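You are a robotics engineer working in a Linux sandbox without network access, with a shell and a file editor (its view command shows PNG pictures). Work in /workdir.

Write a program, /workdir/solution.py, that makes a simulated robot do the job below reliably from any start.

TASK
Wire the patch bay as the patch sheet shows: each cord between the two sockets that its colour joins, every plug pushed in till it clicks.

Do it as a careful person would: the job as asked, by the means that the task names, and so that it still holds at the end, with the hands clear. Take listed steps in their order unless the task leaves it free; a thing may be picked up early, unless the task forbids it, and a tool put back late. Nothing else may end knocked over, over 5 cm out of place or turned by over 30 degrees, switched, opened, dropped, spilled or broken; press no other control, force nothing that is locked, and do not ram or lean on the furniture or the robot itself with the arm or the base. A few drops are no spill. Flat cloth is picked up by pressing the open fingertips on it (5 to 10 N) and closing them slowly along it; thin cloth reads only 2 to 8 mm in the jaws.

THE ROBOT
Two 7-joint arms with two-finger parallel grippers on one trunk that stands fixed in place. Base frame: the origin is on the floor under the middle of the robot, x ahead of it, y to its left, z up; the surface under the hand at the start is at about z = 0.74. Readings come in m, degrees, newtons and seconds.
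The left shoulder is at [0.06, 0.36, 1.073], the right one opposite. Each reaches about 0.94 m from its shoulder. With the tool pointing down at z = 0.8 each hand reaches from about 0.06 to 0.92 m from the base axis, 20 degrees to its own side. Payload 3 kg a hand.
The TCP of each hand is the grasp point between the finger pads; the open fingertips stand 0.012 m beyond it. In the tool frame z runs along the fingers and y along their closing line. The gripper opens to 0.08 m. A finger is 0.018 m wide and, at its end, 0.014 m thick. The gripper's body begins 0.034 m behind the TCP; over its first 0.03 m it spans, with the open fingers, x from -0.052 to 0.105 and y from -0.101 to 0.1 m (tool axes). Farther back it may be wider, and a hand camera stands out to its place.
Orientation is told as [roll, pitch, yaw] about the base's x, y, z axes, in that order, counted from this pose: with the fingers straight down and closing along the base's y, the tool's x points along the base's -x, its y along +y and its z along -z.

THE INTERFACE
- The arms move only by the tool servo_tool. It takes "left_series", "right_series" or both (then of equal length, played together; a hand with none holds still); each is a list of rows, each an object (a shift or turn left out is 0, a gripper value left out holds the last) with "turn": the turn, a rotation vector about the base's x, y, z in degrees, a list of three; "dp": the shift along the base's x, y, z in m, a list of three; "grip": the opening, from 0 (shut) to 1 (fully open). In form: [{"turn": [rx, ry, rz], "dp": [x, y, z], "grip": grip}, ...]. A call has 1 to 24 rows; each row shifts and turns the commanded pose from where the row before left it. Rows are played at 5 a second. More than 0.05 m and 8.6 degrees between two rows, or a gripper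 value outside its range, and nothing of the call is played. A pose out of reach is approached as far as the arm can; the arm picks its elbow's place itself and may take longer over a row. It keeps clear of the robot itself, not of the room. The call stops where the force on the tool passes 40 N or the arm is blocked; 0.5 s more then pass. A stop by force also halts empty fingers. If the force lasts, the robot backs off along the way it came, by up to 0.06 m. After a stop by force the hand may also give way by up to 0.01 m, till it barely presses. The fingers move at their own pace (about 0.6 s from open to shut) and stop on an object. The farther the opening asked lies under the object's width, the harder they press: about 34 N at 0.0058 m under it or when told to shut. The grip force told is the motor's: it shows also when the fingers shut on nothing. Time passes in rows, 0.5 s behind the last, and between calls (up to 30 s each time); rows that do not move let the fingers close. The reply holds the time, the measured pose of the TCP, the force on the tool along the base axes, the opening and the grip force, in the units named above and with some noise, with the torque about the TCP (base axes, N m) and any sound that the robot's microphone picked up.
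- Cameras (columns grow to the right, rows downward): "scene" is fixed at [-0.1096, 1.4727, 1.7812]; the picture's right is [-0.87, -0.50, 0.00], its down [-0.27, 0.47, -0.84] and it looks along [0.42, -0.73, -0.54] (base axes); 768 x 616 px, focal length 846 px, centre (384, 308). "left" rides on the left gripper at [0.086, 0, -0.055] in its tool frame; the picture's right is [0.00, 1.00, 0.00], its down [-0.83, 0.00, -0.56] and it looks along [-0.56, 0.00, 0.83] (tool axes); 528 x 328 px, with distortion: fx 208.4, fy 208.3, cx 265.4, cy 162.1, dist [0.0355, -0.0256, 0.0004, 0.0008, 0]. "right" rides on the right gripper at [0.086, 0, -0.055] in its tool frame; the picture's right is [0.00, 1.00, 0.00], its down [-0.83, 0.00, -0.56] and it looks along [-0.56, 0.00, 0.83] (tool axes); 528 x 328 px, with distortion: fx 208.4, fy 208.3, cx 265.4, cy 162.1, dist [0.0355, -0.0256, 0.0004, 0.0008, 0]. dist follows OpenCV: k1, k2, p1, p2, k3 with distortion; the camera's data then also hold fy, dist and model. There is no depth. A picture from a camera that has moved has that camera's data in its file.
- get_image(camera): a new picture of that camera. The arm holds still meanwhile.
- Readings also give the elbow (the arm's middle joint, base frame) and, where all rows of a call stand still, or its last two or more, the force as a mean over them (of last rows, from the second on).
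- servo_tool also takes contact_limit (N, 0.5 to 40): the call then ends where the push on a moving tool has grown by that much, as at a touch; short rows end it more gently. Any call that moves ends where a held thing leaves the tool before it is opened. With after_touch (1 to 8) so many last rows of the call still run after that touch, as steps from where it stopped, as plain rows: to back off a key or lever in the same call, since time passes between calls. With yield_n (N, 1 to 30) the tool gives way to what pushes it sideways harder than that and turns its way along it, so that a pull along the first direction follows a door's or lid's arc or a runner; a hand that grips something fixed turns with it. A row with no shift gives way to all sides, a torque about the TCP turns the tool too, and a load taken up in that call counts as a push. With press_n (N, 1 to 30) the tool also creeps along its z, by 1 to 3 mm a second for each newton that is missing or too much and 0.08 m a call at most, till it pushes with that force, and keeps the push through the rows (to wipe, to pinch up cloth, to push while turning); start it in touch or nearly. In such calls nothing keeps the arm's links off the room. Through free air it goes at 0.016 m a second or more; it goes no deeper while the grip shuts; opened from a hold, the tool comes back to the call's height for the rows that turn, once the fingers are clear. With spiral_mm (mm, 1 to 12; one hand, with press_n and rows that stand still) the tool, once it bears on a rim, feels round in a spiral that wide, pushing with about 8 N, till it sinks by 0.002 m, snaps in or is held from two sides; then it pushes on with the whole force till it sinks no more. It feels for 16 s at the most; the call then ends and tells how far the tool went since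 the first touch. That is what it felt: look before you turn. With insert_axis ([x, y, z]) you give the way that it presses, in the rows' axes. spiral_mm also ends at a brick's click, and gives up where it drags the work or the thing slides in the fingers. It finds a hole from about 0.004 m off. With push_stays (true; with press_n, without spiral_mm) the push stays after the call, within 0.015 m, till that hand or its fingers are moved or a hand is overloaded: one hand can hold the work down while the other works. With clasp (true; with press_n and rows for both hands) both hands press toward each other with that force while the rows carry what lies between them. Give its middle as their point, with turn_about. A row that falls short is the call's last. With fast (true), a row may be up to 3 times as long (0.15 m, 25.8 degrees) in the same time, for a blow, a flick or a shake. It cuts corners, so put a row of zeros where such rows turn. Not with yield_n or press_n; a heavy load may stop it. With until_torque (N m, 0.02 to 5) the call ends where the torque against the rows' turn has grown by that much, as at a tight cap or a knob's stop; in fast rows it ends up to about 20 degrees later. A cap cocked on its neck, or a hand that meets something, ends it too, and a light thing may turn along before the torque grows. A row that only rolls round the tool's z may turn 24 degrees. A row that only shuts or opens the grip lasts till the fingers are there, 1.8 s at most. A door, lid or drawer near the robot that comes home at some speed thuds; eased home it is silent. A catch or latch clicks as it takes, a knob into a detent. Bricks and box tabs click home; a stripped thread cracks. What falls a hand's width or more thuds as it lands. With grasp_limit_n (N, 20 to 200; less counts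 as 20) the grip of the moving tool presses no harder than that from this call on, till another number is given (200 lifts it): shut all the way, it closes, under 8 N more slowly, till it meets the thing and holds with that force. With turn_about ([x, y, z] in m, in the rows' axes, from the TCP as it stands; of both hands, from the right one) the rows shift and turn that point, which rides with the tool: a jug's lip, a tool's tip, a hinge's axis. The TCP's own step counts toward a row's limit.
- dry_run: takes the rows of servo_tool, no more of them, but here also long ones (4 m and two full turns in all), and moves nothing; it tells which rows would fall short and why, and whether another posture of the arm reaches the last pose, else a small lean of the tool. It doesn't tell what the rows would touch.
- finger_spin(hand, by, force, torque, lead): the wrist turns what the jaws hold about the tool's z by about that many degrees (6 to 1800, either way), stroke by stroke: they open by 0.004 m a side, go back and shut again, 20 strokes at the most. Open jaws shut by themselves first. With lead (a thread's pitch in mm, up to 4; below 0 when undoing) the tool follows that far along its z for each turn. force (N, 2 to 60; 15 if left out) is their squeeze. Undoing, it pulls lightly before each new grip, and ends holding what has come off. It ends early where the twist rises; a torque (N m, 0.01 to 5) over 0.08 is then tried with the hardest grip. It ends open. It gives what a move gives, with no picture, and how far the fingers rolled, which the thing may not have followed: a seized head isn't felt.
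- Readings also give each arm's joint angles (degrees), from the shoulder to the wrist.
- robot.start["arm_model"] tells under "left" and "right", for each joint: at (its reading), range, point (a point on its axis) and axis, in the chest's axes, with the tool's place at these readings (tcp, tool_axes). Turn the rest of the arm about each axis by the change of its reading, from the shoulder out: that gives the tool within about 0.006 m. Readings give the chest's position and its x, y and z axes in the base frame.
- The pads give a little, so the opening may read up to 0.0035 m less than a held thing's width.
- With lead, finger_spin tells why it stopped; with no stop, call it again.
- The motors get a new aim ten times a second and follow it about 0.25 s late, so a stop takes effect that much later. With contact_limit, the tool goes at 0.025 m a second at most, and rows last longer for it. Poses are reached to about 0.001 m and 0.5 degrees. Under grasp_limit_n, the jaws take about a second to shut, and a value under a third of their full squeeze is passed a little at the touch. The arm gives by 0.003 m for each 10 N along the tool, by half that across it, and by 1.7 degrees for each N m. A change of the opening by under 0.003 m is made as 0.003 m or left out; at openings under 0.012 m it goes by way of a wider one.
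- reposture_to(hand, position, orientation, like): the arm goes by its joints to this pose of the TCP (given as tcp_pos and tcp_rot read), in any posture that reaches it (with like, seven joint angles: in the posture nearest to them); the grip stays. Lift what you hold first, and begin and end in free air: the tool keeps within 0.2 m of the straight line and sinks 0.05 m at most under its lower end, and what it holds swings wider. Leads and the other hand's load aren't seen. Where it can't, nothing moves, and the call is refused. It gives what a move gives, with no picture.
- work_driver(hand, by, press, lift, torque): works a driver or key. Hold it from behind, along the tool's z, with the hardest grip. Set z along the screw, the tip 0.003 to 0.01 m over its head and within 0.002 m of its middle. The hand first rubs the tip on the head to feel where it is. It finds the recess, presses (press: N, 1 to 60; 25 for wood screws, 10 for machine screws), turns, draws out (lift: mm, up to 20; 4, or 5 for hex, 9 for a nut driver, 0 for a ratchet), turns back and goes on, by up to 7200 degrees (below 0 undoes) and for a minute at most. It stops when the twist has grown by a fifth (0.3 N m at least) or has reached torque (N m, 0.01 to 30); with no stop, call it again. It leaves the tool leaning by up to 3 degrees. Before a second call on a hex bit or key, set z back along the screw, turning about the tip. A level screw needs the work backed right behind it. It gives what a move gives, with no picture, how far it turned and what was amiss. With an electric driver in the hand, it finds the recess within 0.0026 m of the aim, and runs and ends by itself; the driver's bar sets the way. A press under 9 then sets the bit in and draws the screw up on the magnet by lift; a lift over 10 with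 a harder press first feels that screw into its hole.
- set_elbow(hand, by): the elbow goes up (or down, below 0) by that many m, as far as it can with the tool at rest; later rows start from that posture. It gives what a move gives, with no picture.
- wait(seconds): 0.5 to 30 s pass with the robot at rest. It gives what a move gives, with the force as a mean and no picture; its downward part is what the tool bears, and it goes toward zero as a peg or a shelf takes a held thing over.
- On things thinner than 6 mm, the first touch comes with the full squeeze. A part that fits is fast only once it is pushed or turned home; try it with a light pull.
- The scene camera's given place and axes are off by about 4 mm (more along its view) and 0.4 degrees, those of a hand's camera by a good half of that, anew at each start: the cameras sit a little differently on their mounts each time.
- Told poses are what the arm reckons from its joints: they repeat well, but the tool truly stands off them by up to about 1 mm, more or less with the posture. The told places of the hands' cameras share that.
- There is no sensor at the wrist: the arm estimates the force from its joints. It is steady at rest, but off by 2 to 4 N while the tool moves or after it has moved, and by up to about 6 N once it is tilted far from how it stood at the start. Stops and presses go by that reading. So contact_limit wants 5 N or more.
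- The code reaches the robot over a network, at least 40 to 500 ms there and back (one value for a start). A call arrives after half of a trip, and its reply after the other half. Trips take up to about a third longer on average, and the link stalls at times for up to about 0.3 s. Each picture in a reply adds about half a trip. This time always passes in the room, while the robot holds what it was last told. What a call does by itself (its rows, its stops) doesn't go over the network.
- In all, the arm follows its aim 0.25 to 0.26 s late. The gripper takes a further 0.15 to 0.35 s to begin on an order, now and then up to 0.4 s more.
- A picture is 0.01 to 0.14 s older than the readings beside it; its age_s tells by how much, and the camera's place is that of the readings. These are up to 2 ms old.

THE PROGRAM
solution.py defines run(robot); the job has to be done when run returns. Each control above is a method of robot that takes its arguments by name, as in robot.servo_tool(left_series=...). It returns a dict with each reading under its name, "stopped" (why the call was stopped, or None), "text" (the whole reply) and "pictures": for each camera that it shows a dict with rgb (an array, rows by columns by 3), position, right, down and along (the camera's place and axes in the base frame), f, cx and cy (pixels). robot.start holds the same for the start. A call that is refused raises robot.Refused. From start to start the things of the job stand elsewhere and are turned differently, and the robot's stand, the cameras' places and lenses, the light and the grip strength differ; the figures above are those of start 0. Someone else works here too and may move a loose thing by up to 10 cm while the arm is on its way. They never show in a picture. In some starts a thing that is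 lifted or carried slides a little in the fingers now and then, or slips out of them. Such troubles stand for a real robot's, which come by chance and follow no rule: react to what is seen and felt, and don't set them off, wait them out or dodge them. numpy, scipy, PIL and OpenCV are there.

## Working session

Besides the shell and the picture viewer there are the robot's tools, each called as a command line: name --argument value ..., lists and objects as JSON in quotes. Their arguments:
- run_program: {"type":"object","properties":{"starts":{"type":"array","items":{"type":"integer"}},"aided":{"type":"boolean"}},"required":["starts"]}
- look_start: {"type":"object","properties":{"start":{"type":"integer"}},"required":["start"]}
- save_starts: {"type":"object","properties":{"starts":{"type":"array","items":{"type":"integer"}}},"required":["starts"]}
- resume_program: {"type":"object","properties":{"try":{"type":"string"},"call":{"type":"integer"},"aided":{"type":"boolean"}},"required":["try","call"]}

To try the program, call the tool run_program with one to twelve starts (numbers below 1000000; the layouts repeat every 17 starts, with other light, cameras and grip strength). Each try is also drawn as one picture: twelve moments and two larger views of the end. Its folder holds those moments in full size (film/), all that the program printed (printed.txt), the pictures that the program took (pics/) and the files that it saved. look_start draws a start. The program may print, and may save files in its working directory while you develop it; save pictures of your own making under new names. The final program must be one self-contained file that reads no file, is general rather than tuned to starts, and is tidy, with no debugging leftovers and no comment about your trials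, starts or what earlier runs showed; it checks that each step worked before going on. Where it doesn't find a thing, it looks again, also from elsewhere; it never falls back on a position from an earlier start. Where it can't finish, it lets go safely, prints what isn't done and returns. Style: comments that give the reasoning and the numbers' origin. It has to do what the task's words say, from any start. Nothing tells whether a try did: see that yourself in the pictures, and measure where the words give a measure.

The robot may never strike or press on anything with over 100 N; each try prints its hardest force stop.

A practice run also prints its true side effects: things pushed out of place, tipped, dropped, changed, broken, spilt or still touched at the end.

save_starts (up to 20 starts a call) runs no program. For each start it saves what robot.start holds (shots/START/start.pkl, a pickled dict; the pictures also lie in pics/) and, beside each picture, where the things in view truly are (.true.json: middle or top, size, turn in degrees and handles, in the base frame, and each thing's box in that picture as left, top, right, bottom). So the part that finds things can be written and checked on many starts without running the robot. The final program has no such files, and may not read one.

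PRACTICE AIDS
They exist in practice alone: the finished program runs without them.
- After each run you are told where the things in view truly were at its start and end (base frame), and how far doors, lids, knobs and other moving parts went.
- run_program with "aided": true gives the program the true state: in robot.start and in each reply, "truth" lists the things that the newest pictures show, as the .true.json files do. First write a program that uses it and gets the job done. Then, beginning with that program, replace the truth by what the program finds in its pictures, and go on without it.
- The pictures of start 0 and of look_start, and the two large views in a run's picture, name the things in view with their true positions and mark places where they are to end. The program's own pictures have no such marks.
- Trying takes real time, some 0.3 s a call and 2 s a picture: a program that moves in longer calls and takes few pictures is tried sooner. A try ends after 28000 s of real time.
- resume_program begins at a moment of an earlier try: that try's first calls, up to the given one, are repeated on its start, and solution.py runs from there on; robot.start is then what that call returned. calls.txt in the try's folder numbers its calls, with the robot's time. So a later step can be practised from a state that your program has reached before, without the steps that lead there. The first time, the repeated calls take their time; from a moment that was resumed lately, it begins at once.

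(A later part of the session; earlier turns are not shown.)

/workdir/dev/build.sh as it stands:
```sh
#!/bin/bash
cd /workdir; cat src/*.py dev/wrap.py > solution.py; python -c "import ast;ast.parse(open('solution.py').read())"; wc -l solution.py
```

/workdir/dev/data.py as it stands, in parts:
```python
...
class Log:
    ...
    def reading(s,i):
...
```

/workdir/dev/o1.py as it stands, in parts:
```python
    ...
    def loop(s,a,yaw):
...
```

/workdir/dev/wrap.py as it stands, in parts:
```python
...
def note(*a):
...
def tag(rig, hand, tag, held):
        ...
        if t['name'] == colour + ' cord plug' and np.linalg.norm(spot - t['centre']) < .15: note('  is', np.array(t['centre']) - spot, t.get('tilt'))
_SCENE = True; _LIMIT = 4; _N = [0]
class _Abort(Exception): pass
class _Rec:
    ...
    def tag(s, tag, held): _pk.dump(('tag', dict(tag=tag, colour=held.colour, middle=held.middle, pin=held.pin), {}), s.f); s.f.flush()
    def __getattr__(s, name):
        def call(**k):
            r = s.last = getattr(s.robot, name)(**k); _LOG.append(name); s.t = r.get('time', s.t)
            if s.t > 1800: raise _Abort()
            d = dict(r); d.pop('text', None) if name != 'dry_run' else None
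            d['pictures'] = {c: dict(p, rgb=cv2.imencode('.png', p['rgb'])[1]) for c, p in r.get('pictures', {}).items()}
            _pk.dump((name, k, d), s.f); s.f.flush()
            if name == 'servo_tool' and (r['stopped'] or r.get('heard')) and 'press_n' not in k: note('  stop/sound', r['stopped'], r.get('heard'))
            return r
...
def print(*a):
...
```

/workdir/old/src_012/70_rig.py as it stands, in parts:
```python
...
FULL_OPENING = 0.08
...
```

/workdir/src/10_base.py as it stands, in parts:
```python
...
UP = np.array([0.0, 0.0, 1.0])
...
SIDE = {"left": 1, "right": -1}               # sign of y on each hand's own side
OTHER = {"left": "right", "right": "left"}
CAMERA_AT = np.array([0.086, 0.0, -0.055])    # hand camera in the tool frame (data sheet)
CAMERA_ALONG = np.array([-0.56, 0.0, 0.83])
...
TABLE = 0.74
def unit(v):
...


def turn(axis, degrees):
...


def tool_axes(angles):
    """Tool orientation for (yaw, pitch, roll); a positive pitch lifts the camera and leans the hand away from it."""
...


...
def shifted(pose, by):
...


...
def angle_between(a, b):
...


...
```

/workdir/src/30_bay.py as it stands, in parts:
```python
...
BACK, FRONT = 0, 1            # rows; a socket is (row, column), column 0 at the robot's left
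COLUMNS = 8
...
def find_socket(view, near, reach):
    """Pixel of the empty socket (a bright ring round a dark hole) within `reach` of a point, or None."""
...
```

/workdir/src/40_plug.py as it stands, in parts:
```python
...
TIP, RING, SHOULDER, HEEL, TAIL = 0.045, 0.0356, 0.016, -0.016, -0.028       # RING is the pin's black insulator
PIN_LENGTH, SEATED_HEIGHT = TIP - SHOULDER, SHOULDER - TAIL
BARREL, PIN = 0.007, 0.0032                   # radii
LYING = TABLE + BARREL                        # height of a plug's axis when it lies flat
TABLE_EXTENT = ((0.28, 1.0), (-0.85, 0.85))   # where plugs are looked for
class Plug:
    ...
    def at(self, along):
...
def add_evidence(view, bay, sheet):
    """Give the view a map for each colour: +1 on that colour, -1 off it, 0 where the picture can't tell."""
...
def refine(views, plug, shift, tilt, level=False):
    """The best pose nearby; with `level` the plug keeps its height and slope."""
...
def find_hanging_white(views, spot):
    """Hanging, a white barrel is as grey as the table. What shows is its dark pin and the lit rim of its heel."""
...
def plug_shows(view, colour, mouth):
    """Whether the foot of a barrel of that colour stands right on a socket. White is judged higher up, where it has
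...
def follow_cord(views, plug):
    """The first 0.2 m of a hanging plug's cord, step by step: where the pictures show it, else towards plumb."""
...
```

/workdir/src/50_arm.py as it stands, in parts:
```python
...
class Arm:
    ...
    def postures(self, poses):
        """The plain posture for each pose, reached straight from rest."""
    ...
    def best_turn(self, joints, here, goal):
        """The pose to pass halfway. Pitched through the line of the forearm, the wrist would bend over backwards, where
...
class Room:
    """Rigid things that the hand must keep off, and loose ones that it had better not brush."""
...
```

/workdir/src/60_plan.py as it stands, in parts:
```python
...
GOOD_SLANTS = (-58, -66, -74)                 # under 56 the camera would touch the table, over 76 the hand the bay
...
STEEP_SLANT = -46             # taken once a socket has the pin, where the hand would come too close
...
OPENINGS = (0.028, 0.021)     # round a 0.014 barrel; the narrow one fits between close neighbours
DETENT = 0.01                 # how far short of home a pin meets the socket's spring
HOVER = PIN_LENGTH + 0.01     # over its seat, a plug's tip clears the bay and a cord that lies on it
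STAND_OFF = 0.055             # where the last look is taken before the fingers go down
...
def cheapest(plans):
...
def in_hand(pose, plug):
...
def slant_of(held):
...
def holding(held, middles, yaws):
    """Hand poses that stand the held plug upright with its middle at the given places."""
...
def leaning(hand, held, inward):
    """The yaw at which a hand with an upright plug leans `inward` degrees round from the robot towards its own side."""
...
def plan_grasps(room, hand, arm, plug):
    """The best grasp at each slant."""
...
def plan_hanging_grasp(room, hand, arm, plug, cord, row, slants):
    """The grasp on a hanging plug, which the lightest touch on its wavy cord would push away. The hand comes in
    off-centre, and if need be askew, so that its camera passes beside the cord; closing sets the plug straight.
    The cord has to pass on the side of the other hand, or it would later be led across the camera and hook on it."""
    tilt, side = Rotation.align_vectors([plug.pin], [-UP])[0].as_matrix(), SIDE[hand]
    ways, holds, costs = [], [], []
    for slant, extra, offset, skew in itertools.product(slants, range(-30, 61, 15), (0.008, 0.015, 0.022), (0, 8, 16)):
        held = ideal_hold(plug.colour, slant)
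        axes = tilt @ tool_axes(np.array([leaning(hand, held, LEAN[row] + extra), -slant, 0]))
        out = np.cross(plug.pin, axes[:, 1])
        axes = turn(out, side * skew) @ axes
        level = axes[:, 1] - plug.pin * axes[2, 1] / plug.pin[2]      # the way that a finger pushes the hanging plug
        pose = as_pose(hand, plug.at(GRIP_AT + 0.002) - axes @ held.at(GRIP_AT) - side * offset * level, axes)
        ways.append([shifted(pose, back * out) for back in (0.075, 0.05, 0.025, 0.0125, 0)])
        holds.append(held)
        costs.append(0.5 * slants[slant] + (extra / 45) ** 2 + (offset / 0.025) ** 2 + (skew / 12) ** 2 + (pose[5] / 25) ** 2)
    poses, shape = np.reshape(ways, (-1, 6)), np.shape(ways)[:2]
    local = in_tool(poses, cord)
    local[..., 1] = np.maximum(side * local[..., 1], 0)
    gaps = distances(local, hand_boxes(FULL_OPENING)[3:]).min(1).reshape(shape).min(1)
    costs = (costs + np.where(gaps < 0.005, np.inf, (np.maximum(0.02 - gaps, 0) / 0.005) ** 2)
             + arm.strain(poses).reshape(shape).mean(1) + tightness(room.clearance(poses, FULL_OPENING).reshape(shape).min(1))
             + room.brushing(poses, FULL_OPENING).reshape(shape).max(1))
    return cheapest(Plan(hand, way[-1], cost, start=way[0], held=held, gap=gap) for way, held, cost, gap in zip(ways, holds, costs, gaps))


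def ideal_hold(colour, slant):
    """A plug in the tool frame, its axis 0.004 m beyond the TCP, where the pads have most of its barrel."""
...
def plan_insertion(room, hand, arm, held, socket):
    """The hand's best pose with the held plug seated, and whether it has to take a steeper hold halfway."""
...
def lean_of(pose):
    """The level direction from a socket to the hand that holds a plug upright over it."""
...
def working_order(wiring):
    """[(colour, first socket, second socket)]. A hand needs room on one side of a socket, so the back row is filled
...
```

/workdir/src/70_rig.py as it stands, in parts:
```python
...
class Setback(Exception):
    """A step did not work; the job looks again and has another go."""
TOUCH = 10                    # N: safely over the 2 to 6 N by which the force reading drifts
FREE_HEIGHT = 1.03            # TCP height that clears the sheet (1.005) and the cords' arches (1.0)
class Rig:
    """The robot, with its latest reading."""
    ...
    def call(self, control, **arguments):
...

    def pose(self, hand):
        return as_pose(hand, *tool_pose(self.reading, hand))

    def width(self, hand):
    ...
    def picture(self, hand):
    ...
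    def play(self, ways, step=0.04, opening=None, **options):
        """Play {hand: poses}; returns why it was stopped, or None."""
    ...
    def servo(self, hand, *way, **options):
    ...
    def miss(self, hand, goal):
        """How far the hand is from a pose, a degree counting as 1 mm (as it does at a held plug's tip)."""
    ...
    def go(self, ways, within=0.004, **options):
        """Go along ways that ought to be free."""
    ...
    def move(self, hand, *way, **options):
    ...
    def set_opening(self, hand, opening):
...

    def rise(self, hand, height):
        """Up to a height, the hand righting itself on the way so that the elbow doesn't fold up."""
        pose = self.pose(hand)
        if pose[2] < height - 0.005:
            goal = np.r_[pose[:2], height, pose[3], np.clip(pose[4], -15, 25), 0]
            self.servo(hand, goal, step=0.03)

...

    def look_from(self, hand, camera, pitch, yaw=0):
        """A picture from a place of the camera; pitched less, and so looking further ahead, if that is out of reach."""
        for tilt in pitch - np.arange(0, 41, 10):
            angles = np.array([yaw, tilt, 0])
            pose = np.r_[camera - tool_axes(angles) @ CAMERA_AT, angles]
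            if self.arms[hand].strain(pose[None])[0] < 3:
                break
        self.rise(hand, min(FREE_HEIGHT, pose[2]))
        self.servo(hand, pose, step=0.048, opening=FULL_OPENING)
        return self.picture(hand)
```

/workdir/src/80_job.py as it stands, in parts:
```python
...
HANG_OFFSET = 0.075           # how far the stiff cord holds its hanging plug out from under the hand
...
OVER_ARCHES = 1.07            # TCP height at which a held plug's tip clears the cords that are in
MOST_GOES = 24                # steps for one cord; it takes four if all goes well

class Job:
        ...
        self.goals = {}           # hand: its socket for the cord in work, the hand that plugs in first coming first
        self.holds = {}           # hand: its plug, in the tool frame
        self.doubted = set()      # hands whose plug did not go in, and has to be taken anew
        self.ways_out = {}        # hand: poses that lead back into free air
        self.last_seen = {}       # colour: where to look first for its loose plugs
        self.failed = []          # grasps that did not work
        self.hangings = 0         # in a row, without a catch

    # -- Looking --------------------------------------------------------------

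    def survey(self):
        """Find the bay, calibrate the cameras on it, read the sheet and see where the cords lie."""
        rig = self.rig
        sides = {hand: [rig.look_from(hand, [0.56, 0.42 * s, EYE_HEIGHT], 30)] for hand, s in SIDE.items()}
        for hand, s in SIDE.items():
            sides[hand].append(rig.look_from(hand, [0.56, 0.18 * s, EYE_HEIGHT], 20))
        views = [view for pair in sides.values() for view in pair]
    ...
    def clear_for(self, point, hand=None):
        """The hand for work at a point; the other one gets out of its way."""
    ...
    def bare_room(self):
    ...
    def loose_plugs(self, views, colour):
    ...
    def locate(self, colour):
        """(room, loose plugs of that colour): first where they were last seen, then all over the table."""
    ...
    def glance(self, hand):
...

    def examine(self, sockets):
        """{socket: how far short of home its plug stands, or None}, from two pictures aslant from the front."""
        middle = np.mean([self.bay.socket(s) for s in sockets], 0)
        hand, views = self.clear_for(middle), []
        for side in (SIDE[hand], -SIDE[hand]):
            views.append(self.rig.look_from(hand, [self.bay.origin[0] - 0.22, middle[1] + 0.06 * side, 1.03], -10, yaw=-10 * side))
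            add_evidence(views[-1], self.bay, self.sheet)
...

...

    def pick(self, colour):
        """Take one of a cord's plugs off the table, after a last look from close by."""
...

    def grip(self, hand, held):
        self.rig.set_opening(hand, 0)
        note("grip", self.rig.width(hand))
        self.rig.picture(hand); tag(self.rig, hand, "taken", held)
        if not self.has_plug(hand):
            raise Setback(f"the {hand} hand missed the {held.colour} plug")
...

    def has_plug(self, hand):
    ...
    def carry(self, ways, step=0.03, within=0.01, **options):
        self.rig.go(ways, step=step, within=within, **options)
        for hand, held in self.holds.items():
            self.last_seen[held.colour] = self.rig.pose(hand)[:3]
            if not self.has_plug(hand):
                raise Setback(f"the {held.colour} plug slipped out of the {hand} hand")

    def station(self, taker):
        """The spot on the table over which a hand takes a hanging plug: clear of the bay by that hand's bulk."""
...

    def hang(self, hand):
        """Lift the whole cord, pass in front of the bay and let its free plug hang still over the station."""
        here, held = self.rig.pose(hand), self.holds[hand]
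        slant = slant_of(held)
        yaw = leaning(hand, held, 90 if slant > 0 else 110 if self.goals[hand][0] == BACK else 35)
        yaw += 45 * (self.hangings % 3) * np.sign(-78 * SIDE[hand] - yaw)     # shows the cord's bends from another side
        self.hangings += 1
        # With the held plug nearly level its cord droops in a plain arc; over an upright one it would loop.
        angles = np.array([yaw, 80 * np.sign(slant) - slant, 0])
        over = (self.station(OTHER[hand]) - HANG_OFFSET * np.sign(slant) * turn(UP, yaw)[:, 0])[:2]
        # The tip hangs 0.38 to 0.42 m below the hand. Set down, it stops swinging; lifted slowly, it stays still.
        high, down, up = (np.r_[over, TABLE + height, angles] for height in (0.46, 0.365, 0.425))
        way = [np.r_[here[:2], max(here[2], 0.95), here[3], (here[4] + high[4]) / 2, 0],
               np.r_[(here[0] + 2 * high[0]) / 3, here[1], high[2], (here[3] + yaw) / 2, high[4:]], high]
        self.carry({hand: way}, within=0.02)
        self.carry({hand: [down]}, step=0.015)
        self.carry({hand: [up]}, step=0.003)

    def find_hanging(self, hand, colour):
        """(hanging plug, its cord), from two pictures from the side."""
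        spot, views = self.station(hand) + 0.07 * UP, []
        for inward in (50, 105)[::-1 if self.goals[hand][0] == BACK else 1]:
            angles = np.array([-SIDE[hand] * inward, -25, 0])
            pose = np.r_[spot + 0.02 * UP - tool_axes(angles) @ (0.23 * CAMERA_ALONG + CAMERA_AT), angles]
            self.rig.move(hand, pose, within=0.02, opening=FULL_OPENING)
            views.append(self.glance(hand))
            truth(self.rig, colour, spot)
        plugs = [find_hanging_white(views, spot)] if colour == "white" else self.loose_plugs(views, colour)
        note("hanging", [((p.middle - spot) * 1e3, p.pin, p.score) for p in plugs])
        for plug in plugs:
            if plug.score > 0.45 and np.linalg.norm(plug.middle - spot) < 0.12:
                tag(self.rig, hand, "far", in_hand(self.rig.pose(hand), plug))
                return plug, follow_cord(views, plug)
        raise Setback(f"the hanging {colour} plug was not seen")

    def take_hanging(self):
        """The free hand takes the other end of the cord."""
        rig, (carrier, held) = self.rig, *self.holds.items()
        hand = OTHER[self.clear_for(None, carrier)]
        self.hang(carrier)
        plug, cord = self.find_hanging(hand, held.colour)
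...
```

```bash
cd /workdir && python - <<'E'
def sub(path, old, new):
    s=open(path).read(); assert s.count(old)==1,(path,old[:50],s.count(old)); open(path,'w').write(s.replace(old,new))
def between(path,a,b,new):
    s=open(path).read(); i=s.index(a); j=s.index(b,i) if b else len(s); open(path,'w').write(s[:i]+new+s[j:])
P='src/70_rig.py'
sub(P,'''    def pose(self, hand):''','''    def heard(self, sound):
        """Whether that sound has come since it was last asked for."""
        before, self.sounds = self.sounds, self.sounds.replace(sound, "")
        return sound in before

    def pose(self, hand):''')
between(P,'    def rise(','    def look_from(','''    def swerve(self, hand, goal):
        """A way through free air that leaves the wrist in a good posture."""
        return [self.arms[hand].best_turn(self.reading[hand + "_joint angles"], self.pose(hand), goal), goal]

    def rise(self, hand, height):
        """Up to a height, the hand righting itself on the way so that the elbow doesn't fold up."""
        pose = self.pose(hand)
        if pose[2] < height - 0.005:
            self.servo(hand, *self.swerve(hand, np.r_[pose[:2], height, pose[3], np.clip(pose[4], -15, 25), 0]))

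    def travel(self, hand, goal, **options):
        """To a pose by way of the free height."""
        self.rise(hand, FREE_HEIGHT)
        if goal[2] < FREE_HEIGHT - 0.005:
            over = np.r_[goal[:2], FREE_HEIGHT, goal[3], np.clip(goal[4], -25, 35), goal[5]]
            return self.move(hand, over, goal, **options)
        return self.move(hand, goal, **options)

    def park(self, hand):
        """An empty hand goes out of the way, and back to the plain posture if its elbow or wrist have crept round."""
        goal = np.array([0.36, 0.55 * SIDE[hand], 1.15, 0, 0, 0])
        if self.miss(hand, goal) < 0.02:
            return
        self.rise(hand, FREE_HEIGHT)
        self.servo(hand, goal, step=0.048)
        joints = self.arms[hand].postures(goal[None])[0][0]
        if np.abs(joints - self.reading[hand + "_joint angles"]).max() > 20:
            try:
                self.call("reposture_to", hand=hand, position=goal[:3].tolist(), orientation=[0, 0, 0], like=joints.tolist())
            except self.robot.Refused:
                pass                                          # the posture in hand will do, if less well

''')
P='src/80_job.py'
between(P,'MOST_GOES','    # -- Looking','''MOST_STEPS = 70               # the job takes 24 if all goes well


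class Job:
    def __init__(self, robot):
        self.rig = Rig(robot)
        self.bay = self.sheet = self.wiring = None
        self.seated = {}          # socket: colour
        self.colour = None        # of the cord in work
        self.goals = {}           # hand: its socket for that cord, the hand that plugs in first coming first
        self.slants = {}          # hand: {slant at which it can reach its socket: cost}
        self.holds = {}           # hand: its plug, in the tool frame
        self.doubted = set()      # hands whose plug did not go in, and has to be taken anew
        self.ways_out = {}        # hand: poses that lead back into free air
        self.last_seen = {}       # colour: where to look first for its loose plugs
        self.failed = []          # grasps that did not work
        self.hangings = 0         # in a row, without a catch

''')
between(P,'    def examine(','    def pick(','''    def examine(self):
        """Look at the seated plugs from the front, and strike off those that have come out."""
        popped, unseen, empty = self.rig.heard("pop"), set(self.seated), set()
        for half in (range(COLUMNS // 2), range(COLUMNS // 2, COLUMNS)):
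            for ahead, aside in ((0.22, 0.06), (0.22, -0.06), (0.14, 0.12), (0.14, -0.12)):
                if sockets := [s for s in unseen if s[1] in half]:
                    y = np.mean([self.bay.socket(s)[1] for s in sockets]) + aside
                    hand = self.clear_for(None, "right" if half[0] else "left")
                    view = self.rig.look_from(hand, [self.bay.origin[0] - ahead, y, 1.25 - ahead], -10, yaw=-150 * aside)
                    add_evidence(view, self.bay, self.sheet)
                    unseen -= {s for s in sockets if plug_shows(view, self.seated[s], self.bay.socket(s))}
                    empty |= {s for s in sockets if find_socket(view, self.bay.socket(s), 0.003) is not None}
        note("examine", popped, list(unseen), list(empty))
        # Cords may hide a plug; one that has clicked does not come out without a sound.
        for socket in unseen if popped else unseen & empty:
            print(f"The {self.seated.pop(socket)} plug has come out again.")

    # -- Taking hold ----------------------------------------------------------

''')
between(P,'    def pick(','    def grip(','''    def pick(self):
        """Take one of the cord's plugs off the table, after a last look from close by."""
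        rig, colour = self.rig, self.colour
        room, plugs = self.locate(colour)
        grasps = [g for plug in plugs for hand, arm in rig.arms.items() for g in plan_grasps(room, hand, arm, plug)]
        for grasp in grasps:      # a hold that doesn't suit has to be changed, and what has failed once may fail again
            grasp.cost += 0.5 * self.slants[grasp.hand].get(grasp.slant, 12)
            grasp.cost += sum(2 + 4 * (abs(grasp.slant - failed.slant) < 20) for failed in self.failed
                              if np.linalg.norm(grasp.plug.middle - failed.plug.middle) < 0.015)
        if not (grasp := cheapest(grasps)):
            raise Setback(f"there is no room to take a {colour} plug")
        note("pick", colour, [p.score for p in plugs], grasp.plug.middle, grasp.hand, grasp.pose[3:], grasp.slant, grasp.opening, grasp.cost)
        hand = self.clear_for(None, grasp.hand)
        self.failed.append(grasp)
        rig.travel(hand, shifted(grasp.pose, STAND_OFF * grasp.out), opening=grasp.opening, step=0.035)
        plug = refine([self.glance(hand)], grasp.plug, 0.003, 0.08, level=True)       # one picture can't tell the height
        note("close", plug.score, (plug.middle - grasp.plug.middle) * 1e3, angle_between(plug.pin, grasp.plug.pin))
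        if plug.score < 0.45:
            raise Setback(f"the {colour} plug is no longer where it was")
        plug.middle = plug.at(FIT_SHORT)
        grasp = cheapest(g for g in plan_grasps(room, hand, rig.arms[hand], plug)
                         if g.slant == grasp.slant and rig.miss(hand, shifted(g.pose, STAND_OFF * g.out)) < 0.035)
        if not grasp:
            raise Setback(f"there is no room to take the {colour} plug")
        self.ways_out = {hand: [shifted(grasp.pose, 0.03 * grasp.out + 0.03 * UP)]}
        rig.move(hand, shifted(grasp.pose, 0.02 * grasp.out), within=0.0012, step=0.015, opening=grasp.opening)
        stopped = rig.servo(hand, grasp.pose, step=0.003, contact_limit=TOUCH)
        if stopped: note("down", rig.pose(hand) - grasp.pose)
        if rig.miss(hand, grasp.pose) > 0.003:
            raise Setback(f"the fingers met something on their way to the {colour} plug")
        held = in_hand(rig.pose(hand), plug)
        self.grip(hand, Plug(colour, held.middle * [1, 0, 1], held.pin * [1, 0, 1]))      # closing centres and lines it up
        self.carry({hand: self.ways_out.pop(hand)}, step=0.012)
        self.failed.pop()

''')
sub(P,'''        self.rig.picture(hand); tag(self.rig, hand, "taken", held)
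''','''        peek(self.rig, hand, "taken", held)
''')
between(P,'    def hang(',None,'''    def hang(self, hand):
        """Lift the whole cord, pass in front of the bay and let its free plug hang still over the station."""
        here, held = self.rig.pose(hand), self.holds[hand]
        slant = slant_of(held)
        yaw = leaning(hand, held, 90 if slant > 0 else 110 if self.goals[hand][0] == BACK else 35)
        yaw += 45 * (self.hangings % 3) * np.sign(-78 * SIDE[hand] - yaw)     # shows the cord's bends from another side
        # With the held plug nearly level its cord droops in a plain arc; over an upright one it would loop.
        angles = np.array([yaw, 80 * np.sign(slant) - slant, 0])
        over = (self.station(OTHER[hand]) - HANG_OFFSET * np.sign(slant) * turn(UP, yaw)[:, 0])[:2]
        # The tip hangs 0.38 to 0.42 m below the hand. Set down, it stops swinging; lifted slowly, it stays still.
        high, down, up = (np.r_[over, TABLE + height, angles] for height in (0.46, 0.37, 0.43))
        way = [np.r_[here[:2], max(here[2], 0.95), here[3], (here[4] + high[4]) / 2, 0],
               np.r_[(here[0] + 2 * high[0]) / 3, here[1], high[2], (here[3] + yaw) / 2, high[4:]], high]
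        lift = 0.0008 if self.hangings else 0.0025
        self.hangings += 1
        self.carry({hand: way}, within=0.02)
        self.carry({hand: [down]}, step=0.015)
        self.carry({hand: [up]}, step=lift)

    def find_hanging(self, hand):
        """(hanging plug, its cord), from two places at the side. A second picture from each tells if it is still."""
        spot, pictures = self.station(hand) + 0.07 * UP, []
        for inward in (55, 110)[::-1 if self.goals[hand][0] == BACK else 1]:
            angles = np.array([-SIDE[hand] * inward, -25, 0])
            pose = np.r_[spot + 0.02 * UP - tool_axes(angles) @ (0.23 * CAMERA_ALONG + CAMERA_AT), angles]
            self.rig.move(hand, pose, within=0.02, opening=FULL_OPENING)
            pictures.append([self.glance(hand), self.glance(hand)])
        found = []
        for views in zip(*pictures):
            plugs = [find_hanging_white(views, spot)] if self.colour == "white" else self.loose_plugs(views, self.colour)
            note("hanging", [((p.middle - spot) * 1e3, p.pin, p.score) for p in plugs])
            found += [p for p in plugs if p.score > 0.45 and np.linalg.norm(p.middle - spot) < 0.12][:1]
        if len(found) < 2 or np.linalg.norm(found[0].middle - found[1].middle) > 0.0035:
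            raise Setback(f"the {self.colour} plug was not seen hanging still")
        plug = Plug(self.colour, (found[0].middle + found[1].middle) / 2, found[0].pin + found[1].pin)
        return plug, follow_cord(views, plug)

    def take_hanging(self):
        """The free hand takes the other end of the cord."""
        rig, (carrier,) = self.rig, self.holds
        hand = OTHER[self.clear_for(None, carrier)]
        self.hang(carrier)
        plug, cord = self.find_hanging(hand)
        grasp = plan_hanging_grasp(self.bare_room(), hand, rig.arms[hand], plug, cord, self.goals[hand][0], self.slants[hand])
        if not grasp:
            raise Setback(f"the {self.colour} cord hangs in the hand's way")
        note("take", hand, grasp.pose[3:], slant_of(grasp.held), grasp.gap, grasp.cost)
        # The hand turns about where its camera can't meet the cord.
        aside = np.r_[self.station(hand) + [-0.02, 0.2 * SIDE[hand], 0.13], grasp.pose[3], grasp.pose[4] / 2, 0]
        rig.move(hand, np.r_[aside[:3], rig.pose(hand)[3:]], aside, within=0.02)
        rig.move(hand, *rig.swerve(hand, grasp.start), step=0.035)
        self.ways_out = {hand: [grasp.start, aside]}
        rig.move(hand, grasp.pose, step=0.01, within=0.001)
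        peek(rig, hand, "round", in_hand(rig.pose(hand), plug))
        self.grip(hand, grasp.held)
        self.ways_out, self.hangings = {}, 0

    def side_by_side(self, height):
        """The hands that hold the cord go in front of the bay, 0.25 m apart."""
        x, y, _ = self.bay.origin
        self.carry({hand: self.rig.swerve(hand, np.r_[x - 0.19, y / 2 + 0.125 * SIDE[hand], height, self.bearing(hand)])
                    for hand in self.holds}, step=0.025, within=0.02)

    def bearing(self, hand):
        """Turned much as at its socket, and leaning just a little."""
        held = self.holds[hand]
        return np.array([leaning(hand, held, 110 if self.goals[hand][0] == BACK else 0), -20 * np.sign(slant_of(held)), 0])

    def let_go(self, hand):
        """Stand the held plug on the table in front of the bay, and open."""
        rig = self.rig
        if not any(socket in self.seated for socket in self.goals.values()):
            self.side_by_side(0.93)
        pose = rig.pose(hand)
        pose[0] = min(pose[0], self.bay.origin[0] - 0.16)
        tip = tool_axes(pose[3:]) @ self.holds[hand].at(TIP)
        rig.servo(hand, pose, np.r_[pose[:2], TABLE + max(-tip[2], 0.045) + 0.008, pose[3:]], step=0.015)
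        self.hangings = 0
        self.release(hand, FULL_OPENING / 2)

    def release(self, hand, opening):
        """Open, back off along the fingers and on to the leaning side, clear of the cords before the hand rights itself."""
        rig = self.rig
        self.holds.pop(hand, None)
        self.ways_out = {}
        rig.set_opening(hand, opening)
        back = shifted(rig.pose(hand), -0.05 * tool_axes(rig.pose(hand)[3:])[:, 2])
        lean = lean_of(back)
        rig.servo(hand, back, shifted(back, 0.07 * unit([min(lean[0], 0), lean[1], 0]) + 0.05 * UP), step=0.015)
        rig.park(hand)

    # -- Plugging in ----------------------------------------------------------

    def plan(self, hand, held):
        """How a hand gets a plug, held so, into its socket; None if it can't."""
        socket = self.goals[hand]
        room = Room(self.bay, self.sheet, {s: colour for s, colour in self.seated.items() if s != socket})
        return plan_insertion(room, hand, self.rig.arms[hand], held, socket)

    def plug_in_first(self, insertion):
        """Both hands bring the cord over the arches of those that are in, and down on either side of them. The other
        hand keeps in front and to its own side, near enough for the 0.37 m of cord to stay slack."""
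        hand, other = insertion.hand, OTHER[insertion.hand]
        way = [np.r_[insertion.way_in[:2], OVER_ARCHES, insertion.pose[3], self.bearing(hand)[1:]], insertion.way_in,
               shifted(insertion.pose, HOVER * UP)]
        escort = [np.r_[pose[:2] + [-0.19, 0.11 * SIDE[other]], z, self.bearing(other)]
                  for pose, z in zip(way, (OVER_ARCHES, 1.01, 0.96))]
        self.side_by_side(OVER_ARCHES)
        for leg, step in enumerate((0.03, 0.025, 0.015)):
            self.ways_out = {hand: way[:leg][::-1], other: escort[:leg][::-1]} if leg else {}
            self.carry({hand: [way[leg]], other: [escort[leg]]}, step=step)
        self.insert(insertion)

    def plug_in_second(self, insertion):
        hand = insertion.hand
        self.carry({hand: self.rig.swerve(hand, insertion.way_in)}, step=0.02)
        self.ways_out = {hand: [insertion.way_in]}
        self.carry({hand: [shifted(insertion.pose, HOVER * UP)]}, step=0.015)
        self.insert(insertion)

    def insert(self, insertion):
        """From over the socket: find it, push the plug home and let go. A plug that is held askew would bind, so it is
        taken anew if it was not quite where it should be, or if the first push fails."""
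        hand = insertion.hand
        note("plan", self.colour, insertion.socket, hand, insertion.pose[3], slant_of(self.holds[hand]), insertion.regrip, insertion.cost)
        self.doubted.add(hand)
        peek(self.rig, hand, "hover", self.holds[hand])
        self.rig.heard("snap")
        askew = self.find_hole(insertion)
        for force, anew in ((26, askew or insertion.regrip), (30, True), (30, False)):
            if anew:
                self.take_again(insertion)
            self.press(hand, force)
            if self.rig.heard("snap"):
                self.seated[insertion.socket] = self.colour
                return self.release(hand, OPENINGS[1])
        raise Setback(f"the {self.colour} plug did not click")

    def find_hole(self, insertion):
        """Feel for the hole till the pin is well in; True if that took a search. The jaws centre a plug, so it is least
        sure along the lean. The spiral finds a hole from 0.004 m off."""
        rig, hand, seated = self.rig, insertion.hand, insertion.pose
        rim = seated[2] + PIN_LENGTH                  # the hand's height with the tip on the rim; more if felt so
        for offset in (0, 0.007, -0.007, 0.014, -0.014, 0.001):
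            aim = shifted(seated, offset * lean_of(seated))
            way = [np.r_[rig.pose(hand)[:2], rim + 0.008, aim[3:]], np.r_[aim[:2], rim + 0.008, aim[3:]]]
            self.carry({hand: way}, step=0.008, within=0.0007)
            rig.servo(hand, shifted(aim, DETENT * UP), step=0.003, contact_limit=TOUCH)
            note("peck", offset, rig.pose(hand)[2] - seated[2], rig.reading[hand + "_wrist_force"])
            rim = max(rim, rig.pose(hand)[2])
            if rig.pose(hand)[2] < rim - 0.012:
                return offset != 0
            self.press(hand, 9)
            if rig.pose(hand)[2] < rim - 0.011:
                return True
        raise Setback(f"the {self.colour} plug did not find its socket")

    def take_again(self, insertion):
        """With the pin in its socket: loosen the fingers, so that the plug stands true, and take it anew."""
        rig, hand = self.rig, insertion.hand
        held = self.holds.pop(hand)
        middle = rig.pose(hand)[:3] + tool_axes(rig.pose(hand)[3:]) @ held.middle
        mouth, held = self.bay.socket(insertion.socket), ideal_hold(self.colour, STEEP_SLANT)
        short = np.clip(middle[2] - mouth[2] - SHOULDER, DETENT - 0.004, DETENT + 0.002)
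        rig.set_opening(hand, OPENINGS[1])
        rig.servo(hand, holding(held, mouth + (SHOULDER + short) * UP, insertion.pose[3]), step=0.01)
        self.grip(hand, held)
        self.doubted.add(hand)

    def press(self, hand, force):
        before = self.rig.pose(hand)
        reply = self.rig.call("servo_tool", **{hand + "_series": [{}] * 2}, press_n=force, spiral_mm=6, insert_axis=[0, 0, -1])
        note("press", force, reply["stopped"], self.rig.pose(hand) - before, reply.get("heard"))
        self.check_holds()

    def unplug(self, hand):
        """Pull a plug out again, to start over with its cord. The hand comes from above: with no cord of its own to push
        the arches aside, its camera would slip under them and hook them."""
        held = ideal_hold(self.colour, STEEP_SLANT)
        if not (insertion := self.plan(self.clear_for(None, hand), held)):
            raise Setback(f"there is no room to pull the {self.colour} plug out again")
        back = shifted(insertion.pose, -0.07 * tool_axes(insertion.pose[3:])[:, 2])
        self.rig.travel(hand, shifted(back, 0.08 * UP), opening=OPENINGS[1], step=0.035)
        self.ways_out = {hand: [back, shifted(back, 0.08 * UP)]}
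        self.rig.move(hand, back, insertion.pose, step=0.01, within=0.001)
        self.grip(hand, held)
        self.ways_out = {}
        del self.seated[insertion.socket]
        self.carry({hand: [shifted(insertion.pose, HOVER * UP)]}, step=0.003)
        self.rig.heard("pop")
        self.carry({hand: self.rig.swerve(hand, np.r_[insertion.pose[:2], OVER_ARCHES, self.bearing(hand)])}, step=0.02)

    # -- The whole job --------------------------------------------------------

    def undone(self):
        """The cords that are not wired yet, in working order."""
        return [cord for cord in working_order(self.wiring) if not all(socket in self.seated for socket in cord[1:])]

    def turn_to(self, colour, first, second):
        lead = "left" if first[1] < COLUMNS / 2 else "right"          # it leans out over its own end of the bay
        self.colour, self.goals = colour, {lead: first, OTHER[lead]: second}
        self.slants = {hand: {slant: plan.cost for slant in GOOD_SLANTS if (plan := self.plan(hand, ideal_hold(colour, slant)))}
                       for hand in SIDE}

    def advance(self):
        """One step towards wiring the cord in work."""
        plugged = [hand for hand, socket in self.goals.items() if socket in self.seated]
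        plans = {hand: hand not in self.doubted and self.plan(hand, self.holds[hand]) for hand in self.goals if hand in self.holds}
        unfit = [hand for hand, plan in plans.items() if not plan]
        if not plans:
            return self.unplug(*plugged) if plugged else self.pick()
        if len(plans) + len(plugged) == 1:
            return self.take_hanging() if self.hangings < 4 else self.let_go(*plans)
        if unfit:
            return self.let_go(unfit[0])
        return (self.plug_in_second if plugged else self.plug_in_first)(next(iter(plans.values())))

    def recover(self):
        """Back into free air, the empty hands out of the way."""
        rig, ways, self.ways_out = self.rig, self.ways_out, {}
        self.holds = {hand: held for hand, held in self.holds.items() if self.has_plug(hand)}
        for hand, way in ways.items():
            pose = rig.pose(hand)
            way.insert(0, np.r_[pose[:2], np.clip(way[0][2], pose[2], pose[2] + HOVER), pose[3:]])
            if hand not in self.holds:
                rig.set_opening(hand, max(rig.width(hand), OPENINGS[0]))
        if ways:
            rig.play(ways, step=0.012)
        for hand in SIDE.keys() - self.holds.keys():
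            rig.park(hand)

    def wire(self):
        for _ in range(MOST_STEPS):
            try:
                if not self.holds:
                    scene(self.rig)
                    if "pop" in self.rig.sounds or not self.undone():
                        self.examine()
                    if not self.undone():
                        return
                    self.turn_to(*self.undone()[0])
                    if not all(self.slants.values()):
                        return
                self.advance()
            except Setback as setback:
                print(f"Trying again: {setback}.")
                self.recover()

    def finish(self):
        for hand in list(self.holds):
            try:
                self.let_go(hand)
            except Setback:
                self.release(hand, FULL_OPENING)
        for hand in SIDE:
            self.rig.park(hand)


def run(robot):
    job = Job(robot)
    try:
        job.survey()
        job.wire()
    except Setback as setback:
        print(f"No cord is wired: {setback}.")
    job.finish()
    if job.wiring:
        left = ", ".join(colour for colour, _, _ in job.undone())
        print(f"Not wired: {left}." if left else "All cords are wired.")
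''')
sub(P,'''        self.rig.go(ways, step=step, within=within, **options)
        for hand''','''        self.rig.go(ways, step=step, within=within, **options)
        self.check_holds()

    def check_holds(self):
        for hand''')
sub('src/60_plan.py','GRIP_AT + 0.002','GRIP_AT + FIT_SHORT')
sub('src/40_plug.py','LYING = TABLE','FIT_SHORT = 0.002                             # blur rounds the shoulder off, so a fitted outline lies this far back\nLYING = TABLE')
P='dev/wrap.py'
sub(P,'_SCENE = True; _LIMIT = 4;','''def peek(rig, hand, name, held):
    rig.picture(hand); tag(rig, hand, name, held)
    if name == 'hover': scene(rig)
def scene(rig): rig.robot.get_image(camera="scene")
_LIMIT = 12;''')
sub(P,'s.t > 1800','s.t > 1700')
E
cat dev/o10.py | head -30
```

```text
from data import *
G=source('60'); globals().update({k:v for k,v in G.items() if not k.startswith('__')})
fits=pickle.load(open('dev/fits.pkl','rb')); lay,wiring=pickle.load(open('dev/lay.pkl','rb'))
try: C=pickle.load(open('dev/stock.pkl','rb'))
except Exception: C={}
for s in map(int,sys.argv[1:]):
    o,y,so,sy=lay[s]; bay=Bay(*o,y); sheet=Sheet(*so,sy,30); st=pickle.load(open(f'shots/{s}/start.pkl','rb')); arms={h:Arm(st,h) for h in SIDE}
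    if s not in C:
        V=survey(s,G)
        for v in V: v.remount(fits[s][2][v.hand]); add_evidence(v,bay,sheet)
        loose=[];cords={}
        for pair,cols in (((0,2),('green','red','white')),((1,3),('blue','orange','yellow'))):
            W=[V[i] for i in pair]; tc=trace_cords(*W)
            for c in cols: loose+=[(c,p.middle,p.pin) for p in find_plugs(W,c)[:2] if p.score>.5]; cords[c]=tc.get(c,np.zeros((0,3)))
        C[s]=loose,cords; pickle.dump(C,open('dev/stock.pkl','wb'))
    loose=[Plug(*p) for p in C[s][0]]; cords=dict(C[s][1]); seated={}; out=[]
    for c,a,b in working_order(wiring):
        lead='left' if a[1]<4 else 'right'; room=Room(bay,sheet,seated,loose,cords)
        g=[g for p in loose if p.colour==c for h in SIDE for g in plan_grasps(room,h,arms[h],p)]
        best=[cheapest(x for x in g if f(x)) for f in (lambda x:x.hand==lead and x.slant==-56,lambda x:x.hand!=lead and -76<x.slant<0,lambda x:True)]
        out.append(c[:2]+' '+'/'.join('  - ' if x is None else '%4.1f'%min(x.cost,99) for x in best))
        loose=[p for p in loose if p.colour!=c]; cords.pop(c,None); seated[a]=seated[b]=c
    print(f'{s:2d}',' | '.join(out),flush=True)
```

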